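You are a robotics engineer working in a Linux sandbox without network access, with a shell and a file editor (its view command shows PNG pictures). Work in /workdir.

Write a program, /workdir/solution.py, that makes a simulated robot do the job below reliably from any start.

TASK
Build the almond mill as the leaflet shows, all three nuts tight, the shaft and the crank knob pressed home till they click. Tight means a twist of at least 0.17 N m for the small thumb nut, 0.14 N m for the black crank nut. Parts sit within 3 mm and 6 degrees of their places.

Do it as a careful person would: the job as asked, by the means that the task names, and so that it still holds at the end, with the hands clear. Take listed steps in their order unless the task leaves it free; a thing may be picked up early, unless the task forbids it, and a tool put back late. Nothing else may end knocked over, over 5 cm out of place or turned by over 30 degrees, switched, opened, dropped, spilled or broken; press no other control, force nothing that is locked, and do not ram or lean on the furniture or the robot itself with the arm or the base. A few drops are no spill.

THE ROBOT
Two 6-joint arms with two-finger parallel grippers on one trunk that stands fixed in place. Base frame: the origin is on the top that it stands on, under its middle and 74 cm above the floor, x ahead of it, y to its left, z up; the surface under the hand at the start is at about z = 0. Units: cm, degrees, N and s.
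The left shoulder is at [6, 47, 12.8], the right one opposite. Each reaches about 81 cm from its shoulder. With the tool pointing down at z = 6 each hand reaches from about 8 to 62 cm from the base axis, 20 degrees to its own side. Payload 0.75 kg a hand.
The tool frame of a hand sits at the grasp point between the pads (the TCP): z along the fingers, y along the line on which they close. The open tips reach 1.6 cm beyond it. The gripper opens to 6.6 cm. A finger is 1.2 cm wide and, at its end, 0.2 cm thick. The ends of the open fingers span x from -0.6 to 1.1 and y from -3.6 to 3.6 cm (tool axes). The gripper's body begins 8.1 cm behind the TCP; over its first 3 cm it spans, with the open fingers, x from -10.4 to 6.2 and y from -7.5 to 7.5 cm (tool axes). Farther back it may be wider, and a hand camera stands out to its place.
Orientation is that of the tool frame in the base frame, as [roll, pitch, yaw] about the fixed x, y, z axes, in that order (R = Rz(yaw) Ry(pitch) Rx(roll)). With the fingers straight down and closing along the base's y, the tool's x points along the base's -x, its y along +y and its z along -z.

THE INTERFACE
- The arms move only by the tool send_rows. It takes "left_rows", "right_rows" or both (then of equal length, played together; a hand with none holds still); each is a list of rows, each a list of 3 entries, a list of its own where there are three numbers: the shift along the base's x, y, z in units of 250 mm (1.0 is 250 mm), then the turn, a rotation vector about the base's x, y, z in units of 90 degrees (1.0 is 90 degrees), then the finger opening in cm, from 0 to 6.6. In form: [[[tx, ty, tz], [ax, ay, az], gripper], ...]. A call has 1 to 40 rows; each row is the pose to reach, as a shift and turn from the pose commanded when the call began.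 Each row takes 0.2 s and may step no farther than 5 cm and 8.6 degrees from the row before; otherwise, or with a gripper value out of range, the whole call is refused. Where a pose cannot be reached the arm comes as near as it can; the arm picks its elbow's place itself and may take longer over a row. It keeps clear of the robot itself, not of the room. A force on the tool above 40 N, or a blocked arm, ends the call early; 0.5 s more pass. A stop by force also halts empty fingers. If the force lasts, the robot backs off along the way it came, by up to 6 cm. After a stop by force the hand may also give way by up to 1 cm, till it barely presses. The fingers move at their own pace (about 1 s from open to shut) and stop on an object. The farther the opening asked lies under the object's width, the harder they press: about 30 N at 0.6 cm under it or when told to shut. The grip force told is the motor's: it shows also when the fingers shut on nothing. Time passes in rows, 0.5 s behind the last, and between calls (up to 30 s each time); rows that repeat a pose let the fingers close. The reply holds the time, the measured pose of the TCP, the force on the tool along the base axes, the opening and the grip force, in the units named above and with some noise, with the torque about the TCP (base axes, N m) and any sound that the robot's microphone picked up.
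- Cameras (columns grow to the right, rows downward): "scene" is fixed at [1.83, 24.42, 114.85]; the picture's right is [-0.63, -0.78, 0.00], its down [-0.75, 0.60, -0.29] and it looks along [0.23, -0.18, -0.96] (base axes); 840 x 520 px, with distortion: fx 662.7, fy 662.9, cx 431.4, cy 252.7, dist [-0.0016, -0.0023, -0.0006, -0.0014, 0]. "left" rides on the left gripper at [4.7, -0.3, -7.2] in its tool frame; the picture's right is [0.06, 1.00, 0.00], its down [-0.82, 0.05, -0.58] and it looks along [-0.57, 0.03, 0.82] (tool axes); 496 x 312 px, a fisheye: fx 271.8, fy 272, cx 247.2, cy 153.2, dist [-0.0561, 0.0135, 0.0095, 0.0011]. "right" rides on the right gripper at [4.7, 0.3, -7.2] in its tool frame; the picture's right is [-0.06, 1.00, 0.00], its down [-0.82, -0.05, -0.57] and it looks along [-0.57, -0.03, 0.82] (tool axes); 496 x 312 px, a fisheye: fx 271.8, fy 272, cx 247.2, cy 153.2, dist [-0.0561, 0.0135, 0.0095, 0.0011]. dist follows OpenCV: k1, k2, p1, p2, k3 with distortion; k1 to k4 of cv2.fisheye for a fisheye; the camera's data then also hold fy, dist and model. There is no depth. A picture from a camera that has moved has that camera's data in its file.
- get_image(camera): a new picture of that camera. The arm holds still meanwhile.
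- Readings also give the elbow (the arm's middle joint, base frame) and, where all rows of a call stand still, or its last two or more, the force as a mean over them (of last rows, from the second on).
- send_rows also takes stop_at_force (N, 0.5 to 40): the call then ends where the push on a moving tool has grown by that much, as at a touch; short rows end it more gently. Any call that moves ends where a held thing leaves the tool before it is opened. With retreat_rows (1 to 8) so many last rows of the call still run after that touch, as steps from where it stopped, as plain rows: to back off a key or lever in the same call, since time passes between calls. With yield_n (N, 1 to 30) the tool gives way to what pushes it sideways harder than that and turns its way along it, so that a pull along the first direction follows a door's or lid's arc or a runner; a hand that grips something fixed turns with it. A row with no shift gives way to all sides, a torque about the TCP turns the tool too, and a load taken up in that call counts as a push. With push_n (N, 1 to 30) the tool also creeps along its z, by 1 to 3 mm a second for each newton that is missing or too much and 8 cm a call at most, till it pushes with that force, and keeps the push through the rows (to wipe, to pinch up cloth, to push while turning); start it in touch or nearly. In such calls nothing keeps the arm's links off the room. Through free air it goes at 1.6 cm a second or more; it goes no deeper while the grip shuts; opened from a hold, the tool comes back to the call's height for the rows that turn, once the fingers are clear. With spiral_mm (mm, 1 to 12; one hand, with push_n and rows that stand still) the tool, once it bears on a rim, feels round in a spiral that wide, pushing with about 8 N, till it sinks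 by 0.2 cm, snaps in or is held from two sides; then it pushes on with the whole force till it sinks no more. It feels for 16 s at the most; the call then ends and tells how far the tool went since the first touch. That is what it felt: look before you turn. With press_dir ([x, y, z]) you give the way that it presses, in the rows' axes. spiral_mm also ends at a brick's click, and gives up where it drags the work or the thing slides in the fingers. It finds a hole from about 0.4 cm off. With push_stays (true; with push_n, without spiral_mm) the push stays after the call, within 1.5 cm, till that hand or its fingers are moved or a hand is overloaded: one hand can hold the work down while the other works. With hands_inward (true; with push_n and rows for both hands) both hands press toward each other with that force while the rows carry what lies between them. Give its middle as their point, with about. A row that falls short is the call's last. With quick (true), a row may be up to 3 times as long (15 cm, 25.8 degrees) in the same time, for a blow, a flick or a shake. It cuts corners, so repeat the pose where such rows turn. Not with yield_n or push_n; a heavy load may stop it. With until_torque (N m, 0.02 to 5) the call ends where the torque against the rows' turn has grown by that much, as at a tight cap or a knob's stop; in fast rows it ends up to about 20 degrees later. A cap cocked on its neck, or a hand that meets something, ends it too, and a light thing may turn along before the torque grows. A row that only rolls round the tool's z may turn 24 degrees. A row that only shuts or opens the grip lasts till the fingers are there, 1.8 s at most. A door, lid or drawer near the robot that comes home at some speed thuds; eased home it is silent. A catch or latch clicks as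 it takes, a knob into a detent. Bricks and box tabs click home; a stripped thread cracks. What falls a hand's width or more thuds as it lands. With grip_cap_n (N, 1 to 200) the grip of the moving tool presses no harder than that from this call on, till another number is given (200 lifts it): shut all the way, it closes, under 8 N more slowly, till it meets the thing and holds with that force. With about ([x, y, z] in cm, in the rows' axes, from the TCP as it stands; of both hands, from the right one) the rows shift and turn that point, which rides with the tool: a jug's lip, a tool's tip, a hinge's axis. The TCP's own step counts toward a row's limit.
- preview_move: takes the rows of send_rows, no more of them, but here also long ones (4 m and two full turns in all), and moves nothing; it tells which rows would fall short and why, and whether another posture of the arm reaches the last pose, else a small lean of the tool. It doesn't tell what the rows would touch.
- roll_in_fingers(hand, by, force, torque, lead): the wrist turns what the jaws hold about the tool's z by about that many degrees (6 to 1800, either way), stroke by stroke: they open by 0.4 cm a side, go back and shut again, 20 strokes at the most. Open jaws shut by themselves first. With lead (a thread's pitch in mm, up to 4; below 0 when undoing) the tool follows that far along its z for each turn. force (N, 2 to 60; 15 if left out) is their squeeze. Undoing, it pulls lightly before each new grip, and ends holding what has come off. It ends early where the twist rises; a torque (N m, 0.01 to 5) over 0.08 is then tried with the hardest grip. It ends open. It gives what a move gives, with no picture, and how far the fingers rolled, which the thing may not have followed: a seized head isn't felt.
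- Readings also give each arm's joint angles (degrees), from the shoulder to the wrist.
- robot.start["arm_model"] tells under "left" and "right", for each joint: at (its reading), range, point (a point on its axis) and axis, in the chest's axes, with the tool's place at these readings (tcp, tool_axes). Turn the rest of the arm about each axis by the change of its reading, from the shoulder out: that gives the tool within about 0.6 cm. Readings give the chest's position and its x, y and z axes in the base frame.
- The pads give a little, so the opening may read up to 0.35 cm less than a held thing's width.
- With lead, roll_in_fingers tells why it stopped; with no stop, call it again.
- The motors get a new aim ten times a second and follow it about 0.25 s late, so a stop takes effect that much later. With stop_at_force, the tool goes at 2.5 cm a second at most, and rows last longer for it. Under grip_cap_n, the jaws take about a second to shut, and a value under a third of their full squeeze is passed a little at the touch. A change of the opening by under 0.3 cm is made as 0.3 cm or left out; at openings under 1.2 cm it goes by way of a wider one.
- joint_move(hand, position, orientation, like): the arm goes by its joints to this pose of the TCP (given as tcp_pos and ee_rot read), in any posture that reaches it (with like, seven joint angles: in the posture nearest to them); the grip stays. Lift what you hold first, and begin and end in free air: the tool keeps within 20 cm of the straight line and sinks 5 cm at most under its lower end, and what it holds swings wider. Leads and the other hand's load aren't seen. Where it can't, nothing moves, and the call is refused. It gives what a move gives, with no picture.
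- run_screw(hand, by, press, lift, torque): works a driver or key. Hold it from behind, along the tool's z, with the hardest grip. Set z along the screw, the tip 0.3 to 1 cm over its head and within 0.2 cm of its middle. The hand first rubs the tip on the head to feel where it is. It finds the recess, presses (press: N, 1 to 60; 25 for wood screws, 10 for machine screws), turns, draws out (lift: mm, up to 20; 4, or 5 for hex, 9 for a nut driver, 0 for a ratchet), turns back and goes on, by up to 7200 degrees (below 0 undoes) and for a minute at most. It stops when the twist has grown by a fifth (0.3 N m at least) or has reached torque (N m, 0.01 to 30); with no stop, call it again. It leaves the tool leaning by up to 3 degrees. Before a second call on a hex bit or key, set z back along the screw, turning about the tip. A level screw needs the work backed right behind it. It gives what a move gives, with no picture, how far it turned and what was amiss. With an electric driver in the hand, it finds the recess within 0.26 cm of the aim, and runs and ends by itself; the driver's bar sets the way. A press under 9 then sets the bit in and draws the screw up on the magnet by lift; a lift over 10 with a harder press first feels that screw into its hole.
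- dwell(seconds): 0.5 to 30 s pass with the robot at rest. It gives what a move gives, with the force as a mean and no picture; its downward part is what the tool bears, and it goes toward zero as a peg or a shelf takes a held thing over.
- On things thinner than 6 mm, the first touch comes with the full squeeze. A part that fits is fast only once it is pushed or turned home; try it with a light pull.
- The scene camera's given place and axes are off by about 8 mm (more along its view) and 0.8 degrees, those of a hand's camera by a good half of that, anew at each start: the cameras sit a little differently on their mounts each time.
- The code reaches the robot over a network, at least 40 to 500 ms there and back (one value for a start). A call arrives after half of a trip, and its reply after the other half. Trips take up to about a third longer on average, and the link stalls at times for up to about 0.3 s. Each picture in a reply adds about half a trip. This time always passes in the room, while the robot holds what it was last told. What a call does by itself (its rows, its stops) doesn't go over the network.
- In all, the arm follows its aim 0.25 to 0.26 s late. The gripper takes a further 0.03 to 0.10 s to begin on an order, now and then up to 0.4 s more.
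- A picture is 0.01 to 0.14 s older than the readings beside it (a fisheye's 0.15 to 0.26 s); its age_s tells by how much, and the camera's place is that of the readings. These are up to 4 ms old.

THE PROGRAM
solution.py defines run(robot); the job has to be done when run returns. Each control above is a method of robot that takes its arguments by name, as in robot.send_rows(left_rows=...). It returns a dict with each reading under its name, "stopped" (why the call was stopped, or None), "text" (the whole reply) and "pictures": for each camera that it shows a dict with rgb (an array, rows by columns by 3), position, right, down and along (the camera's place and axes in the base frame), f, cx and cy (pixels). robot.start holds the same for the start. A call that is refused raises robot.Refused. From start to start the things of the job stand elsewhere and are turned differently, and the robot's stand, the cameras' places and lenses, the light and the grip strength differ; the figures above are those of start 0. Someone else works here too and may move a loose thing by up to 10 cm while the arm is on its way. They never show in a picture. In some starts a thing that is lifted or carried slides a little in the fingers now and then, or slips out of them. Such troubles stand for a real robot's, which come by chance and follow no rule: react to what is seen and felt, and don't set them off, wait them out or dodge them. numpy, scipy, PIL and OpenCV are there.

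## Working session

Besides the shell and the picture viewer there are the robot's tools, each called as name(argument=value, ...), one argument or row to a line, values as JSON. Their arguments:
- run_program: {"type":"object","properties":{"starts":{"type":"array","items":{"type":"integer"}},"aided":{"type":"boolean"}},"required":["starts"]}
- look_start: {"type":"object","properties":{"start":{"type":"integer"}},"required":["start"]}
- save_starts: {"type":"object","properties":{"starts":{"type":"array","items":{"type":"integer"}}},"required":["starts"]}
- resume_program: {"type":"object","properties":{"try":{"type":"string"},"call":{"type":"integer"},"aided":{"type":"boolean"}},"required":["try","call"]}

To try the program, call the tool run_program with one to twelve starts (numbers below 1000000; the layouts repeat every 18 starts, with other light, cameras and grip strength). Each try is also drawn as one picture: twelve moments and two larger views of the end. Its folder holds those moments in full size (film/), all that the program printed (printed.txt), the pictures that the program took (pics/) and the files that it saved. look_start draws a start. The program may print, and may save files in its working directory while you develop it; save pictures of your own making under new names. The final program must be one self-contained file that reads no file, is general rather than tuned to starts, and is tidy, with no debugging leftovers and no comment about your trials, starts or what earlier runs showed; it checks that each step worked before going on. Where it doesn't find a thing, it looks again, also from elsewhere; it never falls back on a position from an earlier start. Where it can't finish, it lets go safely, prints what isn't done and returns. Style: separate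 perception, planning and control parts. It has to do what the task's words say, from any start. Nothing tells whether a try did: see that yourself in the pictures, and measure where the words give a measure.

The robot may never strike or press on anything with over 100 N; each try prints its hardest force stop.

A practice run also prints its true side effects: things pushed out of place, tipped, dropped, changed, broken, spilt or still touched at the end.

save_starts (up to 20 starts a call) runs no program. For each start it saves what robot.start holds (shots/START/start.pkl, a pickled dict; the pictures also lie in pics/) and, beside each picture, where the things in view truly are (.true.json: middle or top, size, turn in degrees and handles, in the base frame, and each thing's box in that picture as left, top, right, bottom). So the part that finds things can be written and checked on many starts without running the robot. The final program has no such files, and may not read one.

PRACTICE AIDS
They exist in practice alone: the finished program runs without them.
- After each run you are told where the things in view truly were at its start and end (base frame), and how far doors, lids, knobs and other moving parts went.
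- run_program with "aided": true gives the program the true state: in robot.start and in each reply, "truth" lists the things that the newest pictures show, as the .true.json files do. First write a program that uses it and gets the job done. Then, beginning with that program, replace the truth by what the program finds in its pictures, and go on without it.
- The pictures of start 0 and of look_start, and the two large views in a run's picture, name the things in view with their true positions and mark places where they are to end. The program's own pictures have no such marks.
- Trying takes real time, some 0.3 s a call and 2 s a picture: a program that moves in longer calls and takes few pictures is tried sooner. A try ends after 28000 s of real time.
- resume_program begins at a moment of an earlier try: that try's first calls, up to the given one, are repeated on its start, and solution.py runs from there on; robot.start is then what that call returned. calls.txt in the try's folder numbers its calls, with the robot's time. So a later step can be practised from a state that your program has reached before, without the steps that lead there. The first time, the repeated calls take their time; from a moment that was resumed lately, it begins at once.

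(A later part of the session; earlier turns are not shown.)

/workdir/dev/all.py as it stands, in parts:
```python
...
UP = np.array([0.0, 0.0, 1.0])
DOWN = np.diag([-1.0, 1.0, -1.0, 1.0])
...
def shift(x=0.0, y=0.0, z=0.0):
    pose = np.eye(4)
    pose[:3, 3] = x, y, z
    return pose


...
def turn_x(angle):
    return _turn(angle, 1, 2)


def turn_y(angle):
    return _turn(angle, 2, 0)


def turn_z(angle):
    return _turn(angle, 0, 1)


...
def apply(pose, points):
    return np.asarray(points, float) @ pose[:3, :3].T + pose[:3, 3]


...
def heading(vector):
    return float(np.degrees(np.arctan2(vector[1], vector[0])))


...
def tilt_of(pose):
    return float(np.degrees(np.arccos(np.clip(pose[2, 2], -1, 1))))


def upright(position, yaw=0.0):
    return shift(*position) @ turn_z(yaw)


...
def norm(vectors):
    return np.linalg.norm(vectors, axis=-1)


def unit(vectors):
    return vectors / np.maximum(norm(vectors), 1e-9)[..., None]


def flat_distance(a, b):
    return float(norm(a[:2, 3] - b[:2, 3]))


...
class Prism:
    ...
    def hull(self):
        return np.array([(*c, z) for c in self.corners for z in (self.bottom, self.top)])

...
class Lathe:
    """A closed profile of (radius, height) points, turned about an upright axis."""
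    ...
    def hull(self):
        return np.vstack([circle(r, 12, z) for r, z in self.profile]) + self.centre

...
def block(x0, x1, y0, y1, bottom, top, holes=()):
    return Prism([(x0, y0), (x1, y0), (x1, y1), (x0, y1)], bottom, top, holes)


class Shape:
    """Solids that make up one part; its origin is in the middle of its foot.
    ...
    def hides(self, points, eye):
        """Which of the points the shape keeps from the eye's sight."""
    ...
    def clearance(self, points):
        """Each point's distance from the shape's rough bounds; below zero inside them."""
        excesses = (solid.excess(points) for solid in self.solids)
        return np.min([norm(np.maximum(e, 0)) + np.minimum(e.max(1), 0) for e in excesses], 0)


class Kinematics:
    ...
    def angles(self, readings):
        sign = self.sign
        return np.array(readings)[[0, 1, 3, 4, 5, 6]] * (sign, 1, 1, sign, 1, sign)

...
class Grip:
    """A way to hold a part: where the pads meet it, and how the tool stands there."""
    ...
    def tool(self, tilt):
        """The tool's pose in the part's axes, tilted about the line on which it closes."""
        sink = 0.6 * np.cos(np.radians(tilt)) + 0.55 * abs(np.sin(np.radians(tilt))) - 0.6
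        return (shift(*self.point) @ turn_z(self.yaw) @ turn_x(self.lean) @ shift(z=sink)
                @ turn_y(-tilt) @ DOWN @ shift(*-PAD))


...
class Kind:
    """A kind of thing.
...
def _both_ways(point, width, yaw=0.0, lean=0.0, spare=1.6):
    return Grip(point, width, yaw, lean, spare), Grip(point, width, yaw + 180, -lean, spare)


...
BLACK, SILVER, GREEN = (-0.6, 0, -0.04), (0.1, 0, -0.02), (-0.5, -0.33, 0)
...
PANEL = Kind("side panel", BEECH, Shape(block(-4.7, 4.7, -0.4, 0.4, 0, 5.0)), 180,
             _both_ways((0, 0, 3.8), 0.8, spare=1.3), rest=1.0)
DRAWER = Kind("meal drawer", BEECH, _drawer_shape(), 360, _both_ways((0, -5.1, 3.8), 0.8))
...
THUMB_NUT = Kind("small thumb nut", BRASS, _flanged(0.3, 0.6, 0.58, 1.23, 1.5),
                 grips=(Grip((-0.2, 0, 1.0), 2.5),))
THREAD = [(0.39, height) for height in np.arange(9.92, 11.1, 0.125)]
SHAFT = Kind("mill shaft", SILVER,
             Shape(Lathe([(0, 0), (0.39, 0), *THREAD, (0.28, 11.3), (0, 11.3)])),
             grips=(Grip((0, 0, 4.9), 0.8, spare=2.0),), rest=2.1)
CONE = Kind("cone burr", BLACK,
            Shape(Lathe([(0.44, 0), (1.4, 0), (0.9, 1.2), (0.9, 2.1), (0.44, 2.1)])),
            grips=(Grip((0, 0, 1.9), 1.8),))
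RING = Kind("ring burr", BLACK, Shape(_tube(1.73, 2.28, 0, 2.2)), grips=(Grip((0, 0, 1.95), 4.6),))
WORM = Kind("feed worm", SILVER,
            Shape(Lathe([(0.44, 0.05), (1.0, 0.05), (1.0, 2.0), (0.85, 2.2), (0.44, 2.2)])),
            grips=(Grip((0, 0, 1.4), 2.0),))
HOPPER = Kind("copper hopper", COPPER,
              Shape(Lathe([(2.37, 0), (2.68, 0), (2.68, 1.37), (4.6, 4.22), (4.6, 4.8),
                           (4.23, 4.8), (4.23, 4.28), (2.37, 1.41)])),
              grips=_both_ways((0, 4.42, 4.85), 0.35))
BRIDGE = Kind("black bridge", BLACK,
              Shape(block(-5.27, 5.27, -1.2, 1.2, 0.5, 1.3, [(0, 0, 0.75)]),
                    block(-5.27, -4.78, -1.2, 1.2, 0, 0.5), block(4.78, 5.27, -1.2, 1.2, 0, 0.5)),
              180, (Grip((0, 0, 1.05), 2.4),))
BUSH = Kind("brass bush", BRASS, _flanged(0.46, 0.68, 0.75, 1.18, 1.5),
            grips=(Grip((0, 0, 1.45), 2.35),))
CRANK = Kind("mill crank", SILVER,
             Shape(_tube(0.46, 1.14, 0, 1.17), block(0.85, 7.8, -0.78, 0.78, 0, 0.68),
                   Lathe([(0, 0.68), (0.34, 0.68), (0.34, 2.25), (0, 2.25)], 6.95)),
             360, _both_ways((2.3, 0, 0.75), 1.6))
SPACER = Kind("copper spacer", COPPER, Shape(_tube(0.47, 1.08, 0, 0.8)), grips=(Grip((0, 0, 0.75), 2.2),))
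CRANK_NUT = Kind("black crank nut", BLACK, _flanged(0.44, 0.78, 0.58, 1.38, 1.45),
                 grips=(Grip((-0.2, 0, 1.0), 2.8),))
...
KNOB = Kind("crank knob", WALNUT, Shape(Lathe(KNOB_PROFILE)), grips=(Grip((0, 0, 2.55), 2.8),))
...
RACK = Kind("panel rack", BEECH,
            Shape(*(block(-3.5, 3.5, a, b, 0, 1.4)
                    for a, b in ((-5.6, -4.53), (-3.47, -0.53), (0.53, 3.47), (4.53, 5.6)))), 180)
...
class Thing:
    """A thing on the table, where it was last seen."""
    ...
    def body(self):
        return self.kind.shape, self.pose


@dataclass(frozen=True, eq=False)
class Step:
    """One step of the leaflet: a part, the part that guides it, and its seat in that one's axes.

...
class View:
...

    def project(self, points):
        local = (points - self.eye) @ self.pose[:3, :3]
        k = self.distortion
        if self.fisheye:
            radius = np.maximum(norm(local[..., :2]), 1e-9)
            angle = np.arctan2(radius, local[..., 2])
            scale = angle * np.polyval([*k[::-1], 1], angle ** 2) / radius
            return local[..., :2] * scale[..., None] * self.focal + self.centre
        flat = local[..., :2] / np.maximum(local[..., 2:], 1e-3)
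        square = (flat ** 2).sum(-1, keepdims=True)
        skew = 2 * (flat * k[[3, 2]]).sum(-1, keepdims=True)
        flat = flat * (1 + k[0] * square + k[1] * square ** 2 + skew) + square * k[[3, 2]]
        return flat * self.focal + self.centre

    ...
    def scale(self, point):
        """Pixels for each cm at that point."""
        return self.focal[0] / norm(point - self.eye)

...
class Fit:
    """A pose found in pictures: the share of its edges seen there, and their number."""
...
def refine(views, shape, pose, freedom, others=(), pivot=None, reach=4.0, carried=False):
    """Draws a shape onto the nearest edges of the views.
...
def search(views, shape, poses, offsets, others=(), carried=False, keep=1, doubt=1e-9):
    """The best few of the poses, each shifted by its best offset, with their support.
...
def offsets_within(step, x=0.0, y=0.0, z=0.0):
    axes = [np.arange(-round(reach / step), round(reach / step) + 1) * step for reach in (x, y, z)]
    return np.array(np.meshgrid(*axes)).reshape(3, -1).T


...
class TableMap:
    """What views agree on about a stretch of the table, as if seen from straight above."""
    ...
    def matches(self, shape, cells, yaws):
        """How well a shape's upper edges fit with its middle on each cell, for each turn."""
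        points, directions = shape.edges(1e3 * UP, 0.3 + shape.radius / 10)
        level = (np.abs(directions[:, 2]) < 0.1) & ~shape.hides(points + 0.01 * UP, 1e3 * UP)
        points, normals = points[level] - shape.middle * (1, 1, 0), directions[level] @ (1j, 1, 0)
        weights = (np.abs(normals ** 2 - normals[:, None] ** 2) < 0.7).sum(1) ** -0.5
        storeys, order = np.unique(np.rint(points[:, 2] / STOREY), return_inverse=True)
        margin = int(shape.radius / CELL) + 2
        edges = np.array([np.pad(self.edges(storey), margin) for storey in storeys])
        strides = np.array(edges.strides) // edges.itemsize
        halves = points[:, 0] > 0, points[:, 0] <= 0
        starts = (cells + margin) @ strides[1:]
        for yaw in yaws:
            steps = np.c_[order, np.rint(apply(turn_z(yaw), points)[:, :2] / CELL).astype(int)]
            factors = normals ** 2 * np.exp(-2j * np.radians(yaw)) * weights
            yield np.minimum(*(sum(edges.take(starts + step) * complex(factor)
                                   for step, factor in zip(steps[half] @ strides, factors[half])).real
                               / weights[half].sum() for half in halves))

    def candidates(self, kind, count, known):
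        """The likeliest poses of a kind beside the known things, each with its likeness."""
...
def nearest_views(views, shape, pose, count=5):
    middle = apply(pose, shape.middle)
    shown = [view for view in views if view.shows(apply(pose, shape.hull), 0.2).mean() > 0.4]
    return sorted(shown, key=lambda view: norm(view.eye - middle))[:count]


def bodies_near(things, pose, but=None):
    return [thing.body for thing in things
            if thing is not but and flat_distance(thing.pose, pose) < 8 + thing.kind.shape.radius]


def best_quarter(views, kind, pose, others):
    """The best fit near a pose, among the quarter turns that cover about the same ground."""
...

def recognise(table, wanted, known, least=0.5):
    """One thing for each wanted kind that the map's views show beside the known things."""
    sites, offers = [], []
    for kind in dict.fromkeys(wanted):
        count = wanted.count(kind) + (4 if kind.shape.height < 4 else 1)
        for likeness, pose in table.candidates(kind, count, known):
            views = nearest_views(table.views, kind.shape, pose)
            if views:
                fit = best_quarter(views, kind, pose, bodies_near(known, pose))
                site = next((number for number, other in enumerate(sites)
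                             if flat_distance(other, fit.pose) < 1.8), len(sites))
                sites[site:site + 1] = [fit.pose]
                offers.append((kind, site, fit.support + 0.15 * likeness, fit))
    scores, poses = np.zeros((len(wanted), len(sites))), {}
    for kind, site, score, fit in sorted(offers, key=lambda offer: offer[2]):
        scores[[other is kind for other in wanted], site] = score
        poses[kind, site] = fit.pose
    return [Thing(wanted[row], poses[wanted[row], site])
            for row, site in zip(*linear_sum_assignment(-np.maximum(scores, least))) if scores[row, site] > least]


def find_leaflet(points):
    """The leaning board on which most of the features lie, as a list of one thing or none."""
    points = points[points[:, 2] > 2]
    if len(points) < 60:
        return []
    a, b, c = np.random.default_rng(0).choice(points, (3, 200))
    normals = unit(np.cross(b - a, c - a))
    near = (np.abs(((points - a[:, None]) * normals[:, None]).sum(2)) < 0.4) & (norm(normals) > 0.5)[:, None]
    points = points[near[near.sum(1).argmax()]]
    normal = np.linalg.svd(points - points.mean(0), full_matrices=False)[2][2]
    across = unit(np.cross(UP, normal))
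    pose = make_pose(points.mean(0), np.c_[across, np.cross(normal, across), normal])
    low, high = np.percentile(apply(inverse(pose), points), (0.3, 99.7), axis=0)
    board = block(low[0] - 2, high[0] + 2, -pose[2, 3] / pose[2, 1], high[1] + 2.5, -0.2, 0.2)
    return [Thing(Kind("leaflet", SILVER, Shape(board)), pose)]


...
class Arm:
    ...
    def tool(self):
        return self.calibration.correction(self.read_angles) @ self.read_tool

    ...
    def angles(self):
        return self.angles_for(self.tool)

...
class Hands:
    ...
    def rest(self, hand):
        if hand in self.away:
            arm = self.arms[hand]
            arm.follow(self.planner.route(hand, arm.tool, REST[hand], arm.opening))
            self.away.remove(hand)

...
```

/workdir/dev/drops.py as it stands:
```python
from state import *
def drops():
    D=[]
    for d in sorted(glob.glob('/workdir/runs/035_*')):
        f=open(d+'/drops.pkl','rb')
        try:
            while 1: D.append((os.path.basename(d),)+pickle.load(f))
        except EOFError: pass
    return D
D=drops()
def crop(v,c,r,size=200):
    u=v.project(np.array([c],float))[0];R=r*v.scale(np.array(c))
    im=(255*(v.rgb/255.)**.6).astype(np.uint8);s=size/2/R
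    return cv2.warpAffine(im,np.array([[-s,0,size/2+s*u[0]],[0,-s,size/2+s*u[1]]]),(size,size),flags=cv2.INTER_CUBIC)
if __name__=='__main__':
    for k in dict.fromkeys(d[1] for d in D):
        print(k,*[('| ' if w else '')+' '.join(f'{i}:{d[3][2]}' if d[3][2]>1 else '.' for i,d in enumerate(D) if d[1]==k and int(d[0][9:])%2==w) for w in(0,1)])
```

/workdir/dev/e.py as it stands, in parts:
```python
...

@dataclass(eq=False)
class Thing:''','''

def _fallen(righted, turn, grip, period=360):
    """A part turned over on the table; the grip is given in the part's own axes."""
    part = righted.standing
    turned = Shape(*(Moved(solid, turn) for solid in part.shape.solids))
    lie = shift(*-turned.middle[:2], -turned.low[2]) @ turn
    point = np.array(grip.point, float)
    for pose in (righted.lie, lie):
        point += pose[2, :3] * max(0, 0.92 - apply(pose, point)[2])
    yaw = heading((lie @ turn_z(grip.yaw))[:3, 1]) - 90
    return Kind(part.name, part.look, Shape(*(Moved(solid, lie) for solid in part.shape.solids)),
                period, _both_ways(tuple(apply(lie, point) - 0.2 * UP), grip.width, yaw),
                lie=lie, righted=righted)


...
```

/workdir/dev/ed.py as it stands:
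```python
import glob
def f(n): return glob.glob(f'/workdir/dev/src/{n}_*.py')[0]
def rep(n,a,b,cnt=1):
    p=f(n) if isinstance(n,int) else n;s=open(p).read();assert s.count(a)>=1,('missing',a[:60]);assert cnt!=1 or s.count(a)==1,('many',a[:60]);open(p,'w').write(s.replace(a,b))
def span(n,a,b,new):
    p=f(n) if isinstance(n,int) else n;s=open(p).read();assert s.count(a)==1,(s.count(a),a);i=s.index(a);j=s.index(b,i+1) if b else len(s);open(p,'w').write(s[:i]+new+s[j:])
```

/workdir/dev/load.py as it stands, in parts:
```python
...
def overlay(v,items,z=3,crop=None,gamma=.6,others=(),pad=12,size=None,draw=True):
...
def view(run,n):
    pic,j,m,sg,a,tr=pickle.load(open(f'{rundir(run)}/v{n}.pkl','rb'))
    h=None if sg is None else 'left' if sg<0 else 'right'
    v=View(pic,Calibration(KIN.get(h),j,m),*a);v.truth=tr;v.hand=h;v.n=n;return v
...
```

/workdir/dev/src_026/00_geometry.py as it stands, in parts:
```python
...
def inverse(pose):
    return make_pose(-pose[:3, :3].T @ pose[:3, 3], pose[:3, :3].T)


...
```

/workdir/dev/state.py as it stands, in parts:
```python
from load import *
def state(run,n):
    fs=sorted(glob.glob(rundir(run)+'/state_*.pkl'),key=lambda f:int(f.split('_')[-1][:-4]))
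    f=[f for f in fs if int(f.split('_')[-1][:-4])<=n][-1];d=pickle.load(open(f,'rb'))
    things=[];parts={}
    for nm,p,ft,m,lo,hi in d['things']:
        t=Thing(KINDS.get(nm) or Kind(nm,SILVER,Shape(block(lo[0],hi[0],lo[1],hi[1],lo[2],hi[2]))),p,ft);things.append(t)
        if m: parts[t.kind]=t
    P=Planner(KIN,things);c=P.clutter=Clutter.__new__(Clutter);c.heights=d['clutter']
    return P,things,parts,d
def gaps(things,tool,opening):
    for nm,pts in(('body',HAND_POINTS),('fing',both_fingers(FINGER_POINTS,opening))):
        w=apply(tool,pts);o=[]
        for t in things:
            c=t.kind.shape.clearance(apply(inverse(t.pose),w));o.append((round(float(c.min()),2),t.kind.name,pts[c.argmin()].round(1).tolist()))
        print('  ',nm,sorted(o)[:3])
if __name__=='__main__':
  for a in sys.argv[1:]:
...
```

```bash
cd /workdir/dev && cp -r src src_035 && python3 - <<'E'
s=open('e.py').read()
i=s.index("def _fallen(");j=s.index("@dataclass(eq=False)\nclass Thing:''')",i)
s=s[:i]+'''def _fallen(righted, turn, *grips, period=360):
    """A part turned over on the table; the grips are given in the part's own axes."""
    part = righted.standing
    turned = Shape(*(Moved(solid, turn) for solid in part.shape.solids))
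    lie, holds = shift(*-turned.middle[:2], -turned.low[2]) @ turn, ()
    for grip in grips:
        point = np.array(grip.point, float)
        for pose in (righted.lie, lie):
            point += pose[2, :3] * max(0, LOWEST_SLANT_GRIP - apply(pose, point)[2])
        holds += _both_ways(tuple(apply(lie, point) - 0.2 * UP), grip.width,
                            heading((lie @ turn_z(grip.yaw))[:3, 1]) - 90)
    return Kind(part.name, part.look, Shape(*(Moved(solid, lie) for solid in part.shape.solids)),
                period, holds, lie=lie, righted=righted)


def _tumbled(kind, height, *leans):
    """A round part on its side, on its head, and leaning by some angles."""
    grip = Grip((0, 0, height), kind.grips[0].width)
    on_side = _fallen(kind, turn_y(90), grip)
    return [on_side, _fallen(on_side, turn_y(180), grip, period=0),
            *(_fallen(kind, turn_y(lean), grip) for lean in leans)]


def _fallen_kinds():
    """The ways in which parts that were dropped come to rest."""
    kinds = [*_tumbled(THUMB_NUT, 1.04, 43), *_tumbled(BUSH, 1.12, 54), *_tumbled(KNOB, 2.55),
             *_tumbled(CRANK_NUT, 1.02, 44), _tumbled(CONE, 1.65)[1]]
    kinds += [_tumbled(kind, kind.shape.middle[2])[0] for kind in (SHAFT, RING, WORM, SPACER)]
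    top = Grip((0, 0, 1.65), 1.8)
    kinds += [_fallen(_fallen(CONE, turn_y(20), top), turn_y(108), top)]
    rims, neck = [Grip((0, y, 5.0), 0.35) for y in (-4.42, 4.42)], Grip((0, 0, 0.55), 5.4)
    kinds += [_fallen(HOPPER, turn_y(66), *rims),
              _fallen(_fallen(HOPPER, turn_y(90)), turn_y(180), neck, period=0)]
    kinds += [_fallen(CRANK, turn_x(angle), Grip((6.95, 0, 1.6), 0.7, 90)) for angle in (90, -90)]
    middle = Grip((0, 0, 0.9), 2.4)
    on_end = _fallen(BRIDGE, turn_y(90), middle)
    kinds += [on_end, _fallen(on_end, turn_y(180), middle, period=180)]
    on_end = _fallen(PANEL, turn_y(90), Grip((0, 0, 2.5), 0.8), period=180)
    return kinds + [on_end, _fallen(on_end, turn_x(90), Grip((0, 0, 2.5), 5.0, lean=90), period=180)]


# How high above the table the pads have to be when the hand is tilted far.
LOWEST_SLANT_GRIP = 0.92
FALLEN = _fallen_kinds()


def attitudes(kind):
    return [kind] + [fallen for fallen in FALLEN if fallen.standing is kind]


'''+s[j:]
s=s.replace("heading((lie @ turn_z(grip.yaw))[:3, 1]) - 90","heading((lie @ grip.tool(0))[:3, 1]) - 90")
open('e.py','w').write(s)
E
python3 e.py && cat > t.py <<'E'
from drops import *
for k in FALLEN:
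    o=[]
    for g in k.grips:
        ts=[t for t in range(-50,51,5) if tilt_of(k.righted.lie@inverse(k.lie)@g.tool(t)@DOWN)<53]
        o.append((np.round(g.point,2).tolist(),round(g.yaw),ts[:1]+ts[-1:]))
    print(k.name,'%.0f>%.0f'%(tilt_of(k.lie),tilt_of(k.righted.lie)),k.shape.high,o[:2])
ims=[]
for i in (55,99):
    run,name,p0,T,far,near,known=D[i]
    for n in near[:2]: ims.append(crop(view(run,n),T[0],6.5,400))
from PIL import Image
Image.fromarray(np.hstack(ims)).save('/workdir/v/a.png')
E
python3 t.py
```

```text
small thumb nut 90>0 [0.75 1.23 2.46] [([0.29, 0.0, 1.03], 0, [-50, -40]), ([0.29, 0.0, 1.03], 180, [40, 50])]
small thumb nut 180>90 [1.23 1.23 1.5 ] [([0.0, 0.0, 0.72], 0, [-50, -40]), ([0.0, 0.0, 0.72], 180, [40, 50])]
small thumb nut 43>0 [1.21 1.23 2.35] [([0.0, 0.0, 0.98], 0, [-50, 5]), ([0.0, 0.0, 0.98], 180, [-5, 50])]
brass bush 90>0 [0.75 1.18 2.36] [([0.37, 0.0, 0.98], 0, [-50, -40]), ([0.37, 0.0, 0.98], 180, [40, 50])]
brass bush 180>90 [1.18 1.18 1.5 ] [([0.0, 0.0, 0.72], 0, [-50, -40]), ([0.0, 0.0, 0.72], 180, [40, 50])]
brass bush 54>0 [1.15 1.18 2.39] [([0.15, 0.0, 1.01], 0, [-50, -5]), ([0.15, 0.0, 1.01], 180, [5, 50])]
crank knob 90>0 [1.8  1.38 2.76] [([0.75, 0.0, 1.18], 0, [-50, -40]), ([0.75, 0.0, 1.18], 180, [40, 50])]
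crank knob 180>90 [1.38 1.38 3.6 ] [([-0.0, 0.0, 0.85], 0, [-50, -40]), ([-0.0, 0.0, 0.85], 180, [40, 50])]
black crank nut 90>0 [0.72 1.38 2.76] [([0.3, 0.0, 1.18], 0, [-50, -40]), ([0.3, 0.0, 1.18], 180, [40, 50])]
black crank nut 180>90 [1.38 1.38 1.45] [([0.0, 0.0, 0.72], 0, [-50, -40]), ([0.0, 0.0, 0.72], 180, [40, 50])]
black crank nut 44>0 [1.29 1.38 2.54] [([0.0, 0.0, 1.08], 0, [-50, 5]), ([0.0, 0.0, 1.08], 180, [-5, 50])]
cone burr 180>90 [1.4 1.4 2.1] [([0.0, 0.0, 0.72], 0, [-50, -40]), ([0.0, 0.0, 0.72], 180, [40, 50])]
mill shaft 90>0 [5.65 0.39 0.78] [([0.0, 0.0, 0.72], 0, [-50, -40]), ([0.0, 0.0, 0.72], 180, [40, 50])]
ring burr 90>0 [1.1  2.28 4.56] [([0.0, 0.0, 2.08], 0, [-50, -40]), ([0.0, 0.0, 2.08], 180, [40, 50])]
feed worm 90>0 [1.08 1.   2.  ] [([0.0, 0.0, 0.8], 0, [-50, -40]), ([0.0, 0.0, 0.8], 180, [40, 50])]
copper spacer 90>0 [0.4  1.08 2.16] [([0.52, 0.0, 0.88], 0, [-50, -40]), ([0.52, 0.0, 0.88], 180, [40, 50])]
cone burr 108>20 [1.35 1.4  2.84] [([0.65, 0.0, 0.8], 0, [-50, -40]), ([0.65, 0.0, 0.8], 180, [40, 50])]
copper hopper 66>0 [3.67 4.6  8.64] [([1.98, -4.42, 4.32], 0, [-50, -15]), ([1.98, -4.42, 4.32], 180, [15, 50])]
copper hopper 180>90 [4.6 4.6 4.8] [([-0.0, 0.0, 4.05], 0, [-50, -40]), ([-0.0, 0.0, 4.05], 180, [40, 50])]
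mill crank 90>0 [4.47 1.12 2.28] [([3.62, -0.48, 0.94], 90, [40, 50]), ([3.62, -0.48, 0.94], 270, [-50, -40])]
mill crank 90>0 [4.47 1.12 2.28] [([3.62, 0.48, 0.94], 90, [-50, -40]), ([3.62, 0.48, 0.94], 270, [40, 50])]
black bridge 90>0 [ 0.65  1.2  10.54] [([0.27, 0.0, 5.07], 0, [-50, -40]), ([0.27, 0.0, 5.07], 180, [40, 50])]
black bridge 180>90 [5.27 1.2  1.3 ] [([0.0, 0.0, 0.72], 0, [-50, -40]), ([0.0, 0.0, 0.72], 180, [40, 50])]
side panel 90>0 [2.5 0.4 9.4] [([0.0, 0.0, 4.5], 0, [-50, -40]), ([0.0, 0.0, 4.5], 180, [40, 50])]
side panel 90>90 [4.7 2.5 0.8] [([0.0, 0.0, 0.72], -180, [-50, -40]), ([0.0, 0.0, 0.72], 0, [40, 50])]
```

View /workdir/v/a.png

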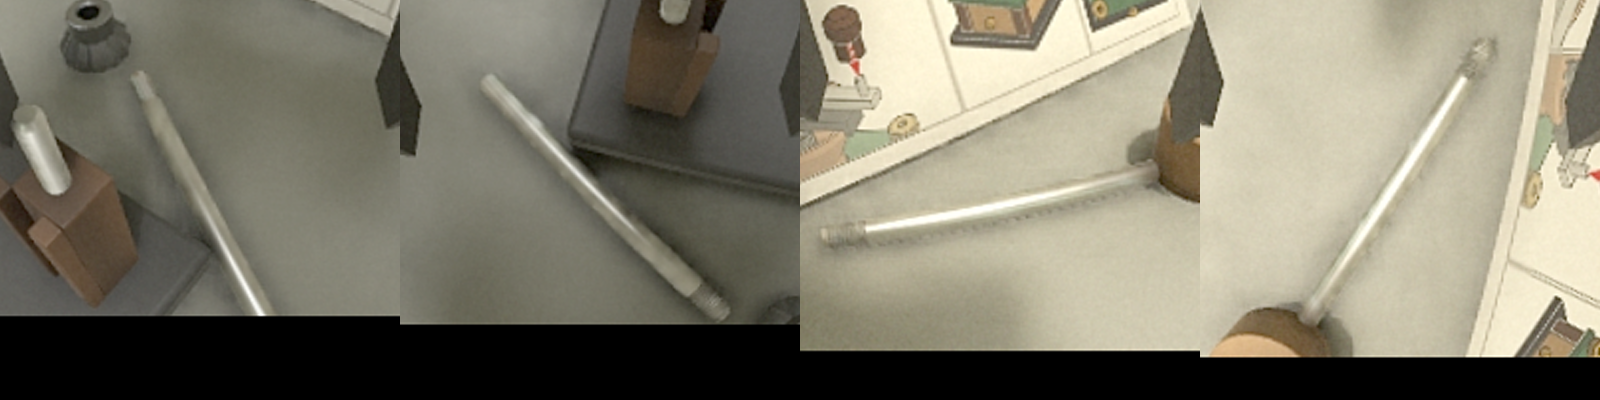

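```bash
cd /workdir/dev && cat > e.py <<'E'
from ed import *
rep(17,'''Shape(Lathe([(0, 0), (0.39, 0), *THREAD, (0.28, 11.3), (0, 11.3)])),''','''Shape(Lathe([(0, 0), (0.3, 0), (0.3, 1.15), (0.39, 1.15), *THREAD, (0.28, 11.3),
                          (0, 11.3)])),''')
rep(24,'''        level = (np.abs(directions[:, 2]) < 0.1) & ~shape.hides(points + 0.01 * UP, 1e3 * UP)
        points, normals = points[level] - shape.middle * (1, 1, 0), directions[level] @ (1j, 1, 0)
''','''        level = (np.abs(directions[:, 2]) < 0.8) & ~shape.hides(points + 0.01 * UP, 1e3 * UP)
        points = points[level] - shape.middle * (1, 1, 0)
        normals = unit(directions[level, :2]) @ (1j, 1)
''')
span(24,'def recognise(','    scores, poses = np.zeros','''def sightings(table, kind, count, known):
    """Things of a kind that the map's views may show beside the known ones, with their scores."""
    for likeness, pose in table.candidates(kind, count, known):
        views = nearest_views(table.views, kind.shape, pose)
        if views:
            fit = best_quarter(views, kind, pose, bodies_near(known, pose))
            yield fit.support + 0.15 * likeness, Thing(kind, fit.pose)


def recognise(table, wanted, known, least=0.5):
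    """One thing for each wanted kind that the map's views show beside the known things."""
    sites, offers = [], []
    for kind in dict.fromkeys(wanted):
        count = wanted.count(kind) + (4 if kind.shape.height < 4 else 1)
        for score, thing in sightings(table, kind, count, known):
            site = next((number for number, other in enumerate(sites)
                         if flat_distance(other, thing.pose) < 1.8), len(sites))
            sites[site:site + 1] = [thing.pose]
            offers.append((score, site, thing))
''')
rep(24,'''    for kind, site, score, fit in sorted(offers, key=lambda offer: offer[2]):
        scores[[other is kind for other in wanted], site] = score
        poses[kind, site] = fit.pose
''','''    for score, site, thing in sorted(offers, key=first):
        scores[[kind is thing.kind for kind in wanted], site] = score
        poses[thing.kind, site] = thing.pose
''')
rep(17,'''        return self.kind.shape, self.pose
''','''        return self.kind.shape, self.pose

    @property
    def middle(self):
        return apply(self.pose, self.kind.shape.middle)
''')
E
python3 e.py; cat >> drops.py <<'E'
def case(i):
    run,name,p0,T,far,near,known=D[i]
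    K=[Thing(KINDS.get(nm) or Kind(nm,SILVER,Shape(block(lo[0],hi[0],lo[1],hi[1],lo[2],hi[2]))),p,ft) for nm,p,ft,m,lo,hi in known]
    return KINDS[name],p0,T,[view(run,n) for n in far],[view(run,n) for n in near],K
def att(k): return 'flat' if k.standing is PANEL and k.shape.height<1 else '%.0f'%tilt_of(k.lie)
E
cat > t.py <<'E'
from drops import *
from multiprocessing import Pool
def one(i):
    k,p0,T,far,near,K=case(i);t0=time.time();x,y=p0[:2]
    table=TableMap(far,[t for t in K if t.kind.name=='leaflet'],((x-20,x+20),(y-20,y+20)))
    K2=[t for t in K if not(k is PANEL and t.kind is RACK)]
    o=sorted((s for a in attitudes(k) for s in sightings(table,a,3,K2)),key=lambda s:-s[0])
    good=[s for s in o if norm(s[1].middle[:2]-T[0][:2])<1.5];bad=[s for s in o if s not in good]
    g=good[0] if good else None
    return i,f"{i} {k.name.split()[-1]} T{T[2]} d{norm(p0[:2]-T[0][:2]):.0f} "+(f"{att(g[1].kind)} {g[0]:.2f} e{norm(g[1].middle[:2]-T[0][:2]):.1f}" if g else 'NONE')+f" bad {bad[0][0] if bad else 0:.2f} {time.time()-t0:.0f}s",g and (g[0]>(bad[0][0] if bad else 0)+.05) and g[0]>.6,[(s,attitudes(k).index(t.kind),t.pose) for s,t in o]
with Pool(2) as p: R=p.map(one,range(len(D)))
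pickle.dump([r[3] for r in R],open('far.pkl','wb'))
for i,s,ok,_ in R:
    if not ok or D[i][3][2]>1: print(s,'' if ok else '<<<')
E
time python3 t.py
```

```text
7 nut T180 d9 180 0.87 e0.2 bad 0.56 1s 
10 nut T180 d4 NONE bad 0.75 1s <<<
11 panel T118 d2 NONE bad 0.62 1s <<<
12 panel T76 d2 NONE bad 0.66 1s <<<
18 bridge T180 d4 180 0.83 e0.9 bad 0.55 1s 
19 nut T0 d1 NONE bad 0.71 1s <<<
20 spacer T90 d6 90 0.78 e0.7 bad 0.35 0s 
22 nut T90 d2 90 0.84 e0.2 bad 0.51 1s 
23 bush T54 d7 54 0.80 e0.8 bad 0.59 1s 
25 nut T180 d4 0 0.95 e0.5 bad 0.54 1s 
27 hopper T171 d18 180 0.40 e0.5 bad 0.38 1s <<<
33 crank T90 d2 90 0.66 e0.2 bad 0.46 1s 
36 panel T13 d1 0 0.78 e0.4 bad 0.68 1s 
37 worm T90 d8 0 0.59 e0.3 bad 0.43 1s <<<
39 hopper T66 d2 66 0.82 e0.0 bad 0.34 1s 
42 burr T180 d8 0 0.82 e0.1 bad 0.42 0s 
45 bush T180 d4 180 0.78 e0.1 bad 0.54 1s 
47 nut T180 d4 180 0.76 e0.3 bad 0.48 1s 
50 crank T90 d3 90 0.70 e0.2 bad 0.50 1s 
51 worm T90 d11 90 0.69 e0.1 bad 0.58 1s 
55 shaft T90 d10 90 0.56 e0.7 bad 0.51 1s <<<
63 panel T93 d4 flat 0.56 e0.6 bad 0.61 1s <<<
64 nut T180 d5 180 0.81 e0.2 bad 0.60 1s 
65 hopper T180 d12 180 0.82 e0.2 bad 0.31 1s 
66 burr T180 d8 0 0.87 e0.2 bad 0.37 1s 
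67 spacer T90 d7 90 0.91 e0.2 bad 0.44 0s 
70 burr T112 d5 108 0.76 e0.3 bad 0.60 1s 
71 bush T54 d0 54 0.84 e0.2 bad 0.41 1s 
72 worm T180 d6 0 0.70 e0.2 bad 0.52 1s 
74 panel T90 d1 flat 0.72 e0.4 bad 0.99 1s <<<
79 bush T90 d6 54 0.67 e0.6 bad 0.61 1s 
80 crank T90 d7 90 0.74 e0.5 bad 0.65 1s 
82 nut T90 d5 90 0.85 e1.0 bad 0.57 1s 
83 burr T11 d5 NONE bad 0.53 1s <<<
84 nut T90 d7 90 0.84 e1.0 bad 0.49 1s 
85 bridge T180 d7 0 0.97 e0.7 bad 0.53 1s 
86 panel T90 d1 flat 0.63 e0.7 bad 0.94 1s <<<
93 hopper T66 d6 66 0.95 e0.8 bad 0.34 1s 
96 worm T90 d12 90 0.76 e0.5 bad 0.56 1s 
99 shaft T90 d8 90 0.61 e0.8 bad 0.63 1s <<<
100 panel T103 d3 flat 0.70 e0.6 bad 0.58 1s 
real	0m40.321s
user	1m17.300s
sys	0m0.466s
```

```bash
cd /workdir/dev && cat > dv.py <<'E'
from drops import *
from PIL import Image
rows=[]
for a in sys.argv[1:]:
    i=int(a);k,p0,T,far,near,K=case(i);print(i,k.name,p0,T,[(t.kind.name,t.pose[:2,3].round(1).tolist()) for t in K if norm(t.pose[:2,3]-T[0][:2])<6])
    rows.append(np.vstack([crop(v,T[0],8,200) for v in (far+near+near+far)[:4]]))
Image.fromarray(np.hstack(rows)).save('/workdir/v/a.png')
E
python3 dv.py 10 19 83 27 11 12 74 63
```

```text
10 small thumb nut [12.46 36.33 -0.04] ([13.7, 32.2, 0.8], -168.0, 180) [('dropped', [13.6, 32.8])]
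19 small thumb nut [33.61 28.24 -0.1 ] ([33.6, 27.7, 0.8], 126.0, 0) []
83 cone burr [ 53.38 -20.57  -0.02] ([53.8, -15.1, 1.3], -38.0, 11) []
27 copper hopper [ 45.4  -16.38  -0.04] ([28.3, -10.9, 3.1], -129.0, 171) [('peg rest', [29.1, -10.5]), ('black bridge', [23.9, -7.5])]
11 side panel [48.41 26.56  0.39] ([50.7, 26.8, 1.6], -90.0, 118) []
12 side panel [44.5  26.71  0.44] ([46.6, 26.6, 2.2], -88.0, 76) [('panel rack', [44.5, 26.5]), ('dropped', [50.7, 26.8])]
74 side panel [44.71 26.3   0.35] ([44.1, 26.1, 1.8], -84.0, 90) [('panel rack', [44.7, 26.3]), ('side panel', [48.7, 26.3]), ('side panel', [40.7, 26.3])]
63 side panel [35.41 21.57  0.34] ([33.4, 18.5, 2.1], -76.0, 93) [('dropped', [31.0, 22.0])]
```

View /workdir/v/a.png

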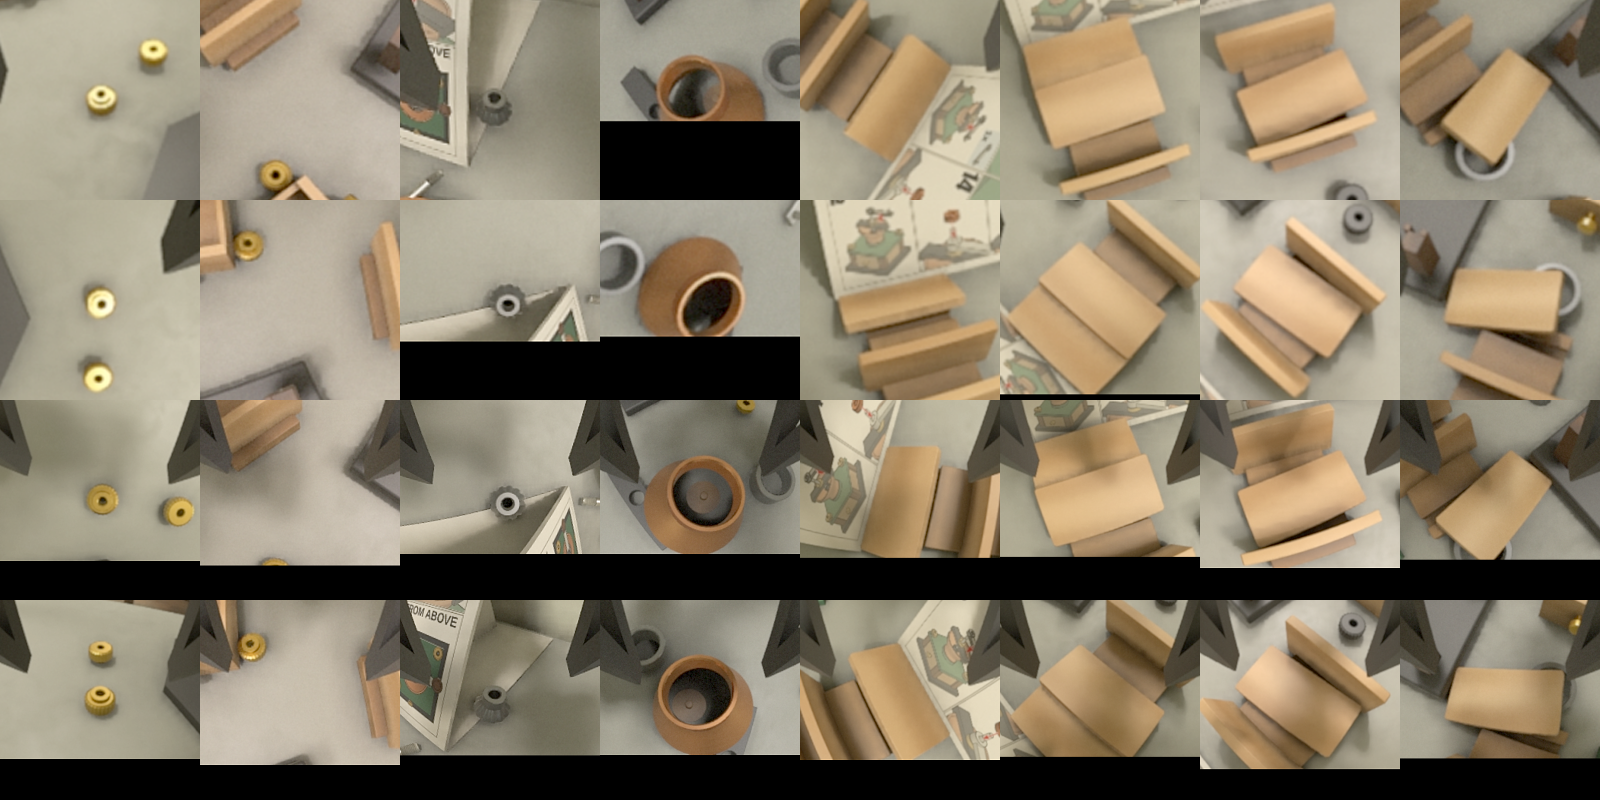

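```bash
cd /workdir/dev && cat > e.py <<'E'
from ed import *
rep(20,'''    def project(self, points):''','''    def shrunk(self, factor):
        """The same view with fewer pixels."""
        view = copy(self)
        for name, member in vars(View).items():
            if isinstance(member, cached_property):
                vars(view).pop(name, None)
        view.rgb = cv2.resize(self.rgb, None, fx=1 / factor, fy=1 / factor, interpolation=cv2.INTER_AREA)
        view.size, view.focal = self.size // factor, self.focal / factor
        view.centre = (self.centre + 0.5) / factor - 0.5
        return view

    def project(self, points):''')
rep(24,'''def find_leaflet(''','''def tumbled_fit(views, kind, point, others):
    """The best fit of a kind near a point, turned any way; panels may also lie aslant on things."""
    shape, loose = kind.shape, kind.standing is PANEL
    size = norm(shape.hull[:, :2] - shape.middle[:2]).max()
    coarse = [view.shrunk(2 if size < 2.2 else 4) for view in views]
    step, within = 1.5 / coarse[0].scale(point), 4 if loose else 1.5
    middle = np.array([*point[:2], shape.middle[2] + 1.2 * loose])
    offsets = offsets_within(step, within, within, 1.3 * loose)
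    for body, place in others:
        offsets = offsets[body.clearance(apply(inverse(place), middle + offsets)) > 0.1]
    if not len(offsets):
        return Fit(shift(*point), 0.0, 0)
    poses = [upright(middle, yaw) @ turn_x(slant) @ shift(*-shape.middle)
             for yaw in np.arange(0, kind.period or 1, np.degrees(1.5 * step / size))
             for slant in (range(-36, 49, 12) if loose else [0])]
    lift, lean = (1, 8) if loose else (0.03, 0.5)
    fits = [refine(views, shape, pose, (1, 1, lift, lean, lean, 8 * bool(kind.period)), others,
                   shift(*shape.middle), reach=7)
            for _, pose in search(coarse, shape, poses, offsets, others, keep=8)]
    return max(fits, key=lambda fit: fit.support)


def find_leaflet(''')
E
python3 e.py
cat > t.py <<'E'
from drops import *
from multiprocessing import Pool
F=pickle.load(open('far.pkl','rb'))
def one(i):
    k,p0,T,far,near,K=case(i);t0=time.time();c=np.array(T[0])+(.5,-.4,0)
    if not near: return ''
    fits=[(tumbled_fit(near,a,c,bodies_near(K,shift(*c))),a) for a in attitudes(k)]
    f,a=max(fits,key=lambda x:x[0].support);tl=tilt_of(f.pose@a.lie);mid=apply(f.pose@a.lie,(0,-.8,2.35) if k is DRAWER else k.shape.middle)
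    s=sorted(x[0].support for x in fits);sym=k in(PANEL,RING,WORM,SPACER)
    ok=(abs(tl-T[2])<8 or sym and abs(180-tl-T[2])<8) and norm(mid-T[0])<1
    if ok and s[-1]>.6 and (len(s)<2 or s[-1]-s[-2]>.1) and T[2]<1: return ''
    return f"{i} {k.name.split()[-1]} T{T[2]} got {tl:.0f} e{norm(mid-T[0]):.1f} "+' '.join(f"{att(a)}:{f.support:.2f}" for f,a in fits)+f" {time.time()-t0:.0f}s"+('' if ok else ' <<<')
with Pool(2) as p: R=p.map(one,[int(a) for a in sys.argv[1:]] or [i for i in range(len(D)) if i not in(10,19)],1)
print('\n'.join(r for r in R if r))
E
cp t.py near.py; time python3 near.py
```

```text
7 nut T180 got 180 e0.2 0:0.48 90:0.42 180:0.67 43:0.43 1s
11 panel T118 got 118 e0.1 0:0.39 90:0.65 flat:0.79 7s
12 panel T76 got 72 e0.1 0:0.80 90:0.30 flat:0.34 7s
13 crank T0 got 1 e1.1 0:0.24 90:0.12 90:0.15 2s <<<
15 burr T0 got 1 e0.6 0:0.49 90:0.25 1s
16 burr T0 got 0 e0.6 0:0.59 180:0.38 108:0.38 1s
17 hopper T0 got 0 e1.3 0:0.75 66:0.26 180:0.25 2s <<<
18 bridge T180 got 180 e0.9 0:0.49 90:0.21 180:0.65 2s
20 spacer T90 got 90 e0.7 0:0.41 90:0.75 0s
22 nut T90 got 89 e0.2 0:0.41 90:0.62 180:0.44 43:0.49 1s
23 bush T54 got 54 e0.9 0:0.51 90:0.54 180:0.43 54:0.70 1s
25 nut T180 got 0 e0.5 0:0.72 90:0.45 180:0.60 43:0.53 1s <<<
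26 burr T0 got 0 e0.3 0:0.59 180:0.31 108:0.31 1s
27 hopper T171 got 177 e0.7 0:0.20 66:0.26 180:0.39 3s
28 burr T0 got 0 e0.1 0:0.51 90:0.26 1s
33 crank T90 got 93 e0.1 0:0.29 90:0.43 90:0.27 2s
36 panel T13 got 12 e0.4 0:0.73 90:0.29 flat:0.56 8s
37 worm T90 got 90 e0.3 0:0.45 90:0.45 1s
38 burr T0 got 1 e0.1 0:0.49 180:0.35 108:0.33 1s
39 hopper T66 got 66 e0.3 0:0.16 66:0.73 180:0.20 2s
42 burr T180 got 1 e0.1 0:0.67 90:0.28 1s
45 bush T180 got 180 e0.1 0:0.63 90:0.47 180:0.74 54:0.50 1s
47 nut T180 got 180 e0.3 0:0.50 90:0.36 180:0.57 43:0.36 1s
50 crank T90 got 91 e0.2 0:0.34 90:0.39 90:0.59 2s
51 worm T90 got 0 e0.2 0:0.51 90:0.46 1s <<<
55 shaft T90 got 89 e0.5 0:0.23 90:0.34 2s
58 burr T0 got 1 e0.2 0:0.55 90:0.32 1s
63 panel T93 got 88 e0.2 0:0.29 90:0.31 flat:0.76 12s
64 nut T180 got 180 e0.2 0:0.58 90:0.43 180:0.66 43:0.44 1s
65 hopper T180 got 180 e0.2 0:0.18 66:0.23 180:0.71 2s
66 burr T180 got 1 e0.3 0:0.55 90:0.29 1s
67 spacer T90 got 90 e0.2 0:0.30 90:0.75 0s
70 burr T112 got 109 e0.2 0:0.37 180:0.36 108:0.67 1s
71 bush T54 got 54 e0.2 0:0.48 90:0.40 180:0.42 54:0.59 2s
72 worm T180 got 0 e0.2 0:0.60 90:0.44 1s
74 panel T90 got 92 e0.3 0:0.52 90:0.38 flat:0.75 9s
79 bush T90 got 89 e0.4 0:0.46 90:0.73 180:0.37 54:0.45 1s
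80 crank T90 got 89 e0.7 0:0.34 90:0.58 90:0.38 2s
82 nut T90 got 90 e0.9 0:0.45 90:0.74 180:0.43 43:0.46 1s
83 burr T11 got 0 e0.6 0:0.41 180:0.33 108:0.37 1s <<<
84 nut T90 got 90 e0.9 0:0.47 90:0.68 180:0.46 43:0.44 1s
85 bridge T180 got 179 e0.6 0:0.85 90:0.36 180:0.85 2s
86 panel T90 got 95 e0.8 0:0.36 90:0.36 flat:0.77 9s
88 burr T0 got 0 e0.4 0:0.54 180:0.32 108:0.40 1s
93 hopper T66 got 66 e0.4 0:0.17 66:0.77 180:0.20 3s
96 worm T90 got 90 e0.3 0:0.50 90:0.50 1s
99 shaft T90 got 89 e0.4 0:0.25 90:0.42 1s
100 panel T103 got 100 e0.4 0:0.41 90:0.56 flat:0.82 8s
real	1m55.208s
user	3m43.523s
sys	0m2.808s
```

```bash
cd /workdir/dev && cat > dv.py <<'E'
from drops import *
from PIL import Image
rows=[]
for a in sys.argv[1:]:
    i,j=map(int,a.split(':'));k,p0,T,far,near,K=case(i);c=np.array(T[0]);A=attitudes(k)[j];f=tumbled_fit(near,A,c,bodies_near(K,shift(*c)))
    print(i,k.name,T,[v.hand for v in near],f.support)
    r=norm(A.shape.high-A.shape.low)/2+.2
    rows.append(np.vstack([crop(v,apply(f.pose,A.shape.middle),r,220) for v in near]+[cv2.resize(overlay(near[0],[(A.shape,f.pose)],crop=0,size=220,pad=5),(220,220))]))
Image.fromarray(np.hstack(rows)).save('/workdir/v/a.png')
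E
python3 dv.py 25:2 47:2 37:1 51:1 96:1 72:0 85:2
```

```text
25 small thumb nut ([47.1, 34.1, 0.8], 20.0, 180) ['left', 'left', 'left'] 0.5960323415774924
47 small thumb nut ([4.9, 28.7, 0.8], 105.0, 180) ['left', 'left', 'left'] 0.5723550581719272
37 feed worm ([26.1, -11.6, 1.0], -80.0, 90) ['right', 'right', 'right'] 0.4317835148436061
51 feed worm ([26.2, -8.5, 1.0], 71.0, 90) ['right', 'right', 'right'] 0.475651660482847
96 feed worm ([35.9, -9.4, 1.0], -135.0, 90) ['right', 'right', 'right'] 0.5127919825653581
72 feed worm ([11.4, 3.1, 1.1], 37.0, 180) ['left', 'left', 'right'] 0.6097275795586685
85 black bridge ([34.1, -22.2, 0.7], -123.0, 180) ['right', 'right', 'right'] 0.8525203916559351
```

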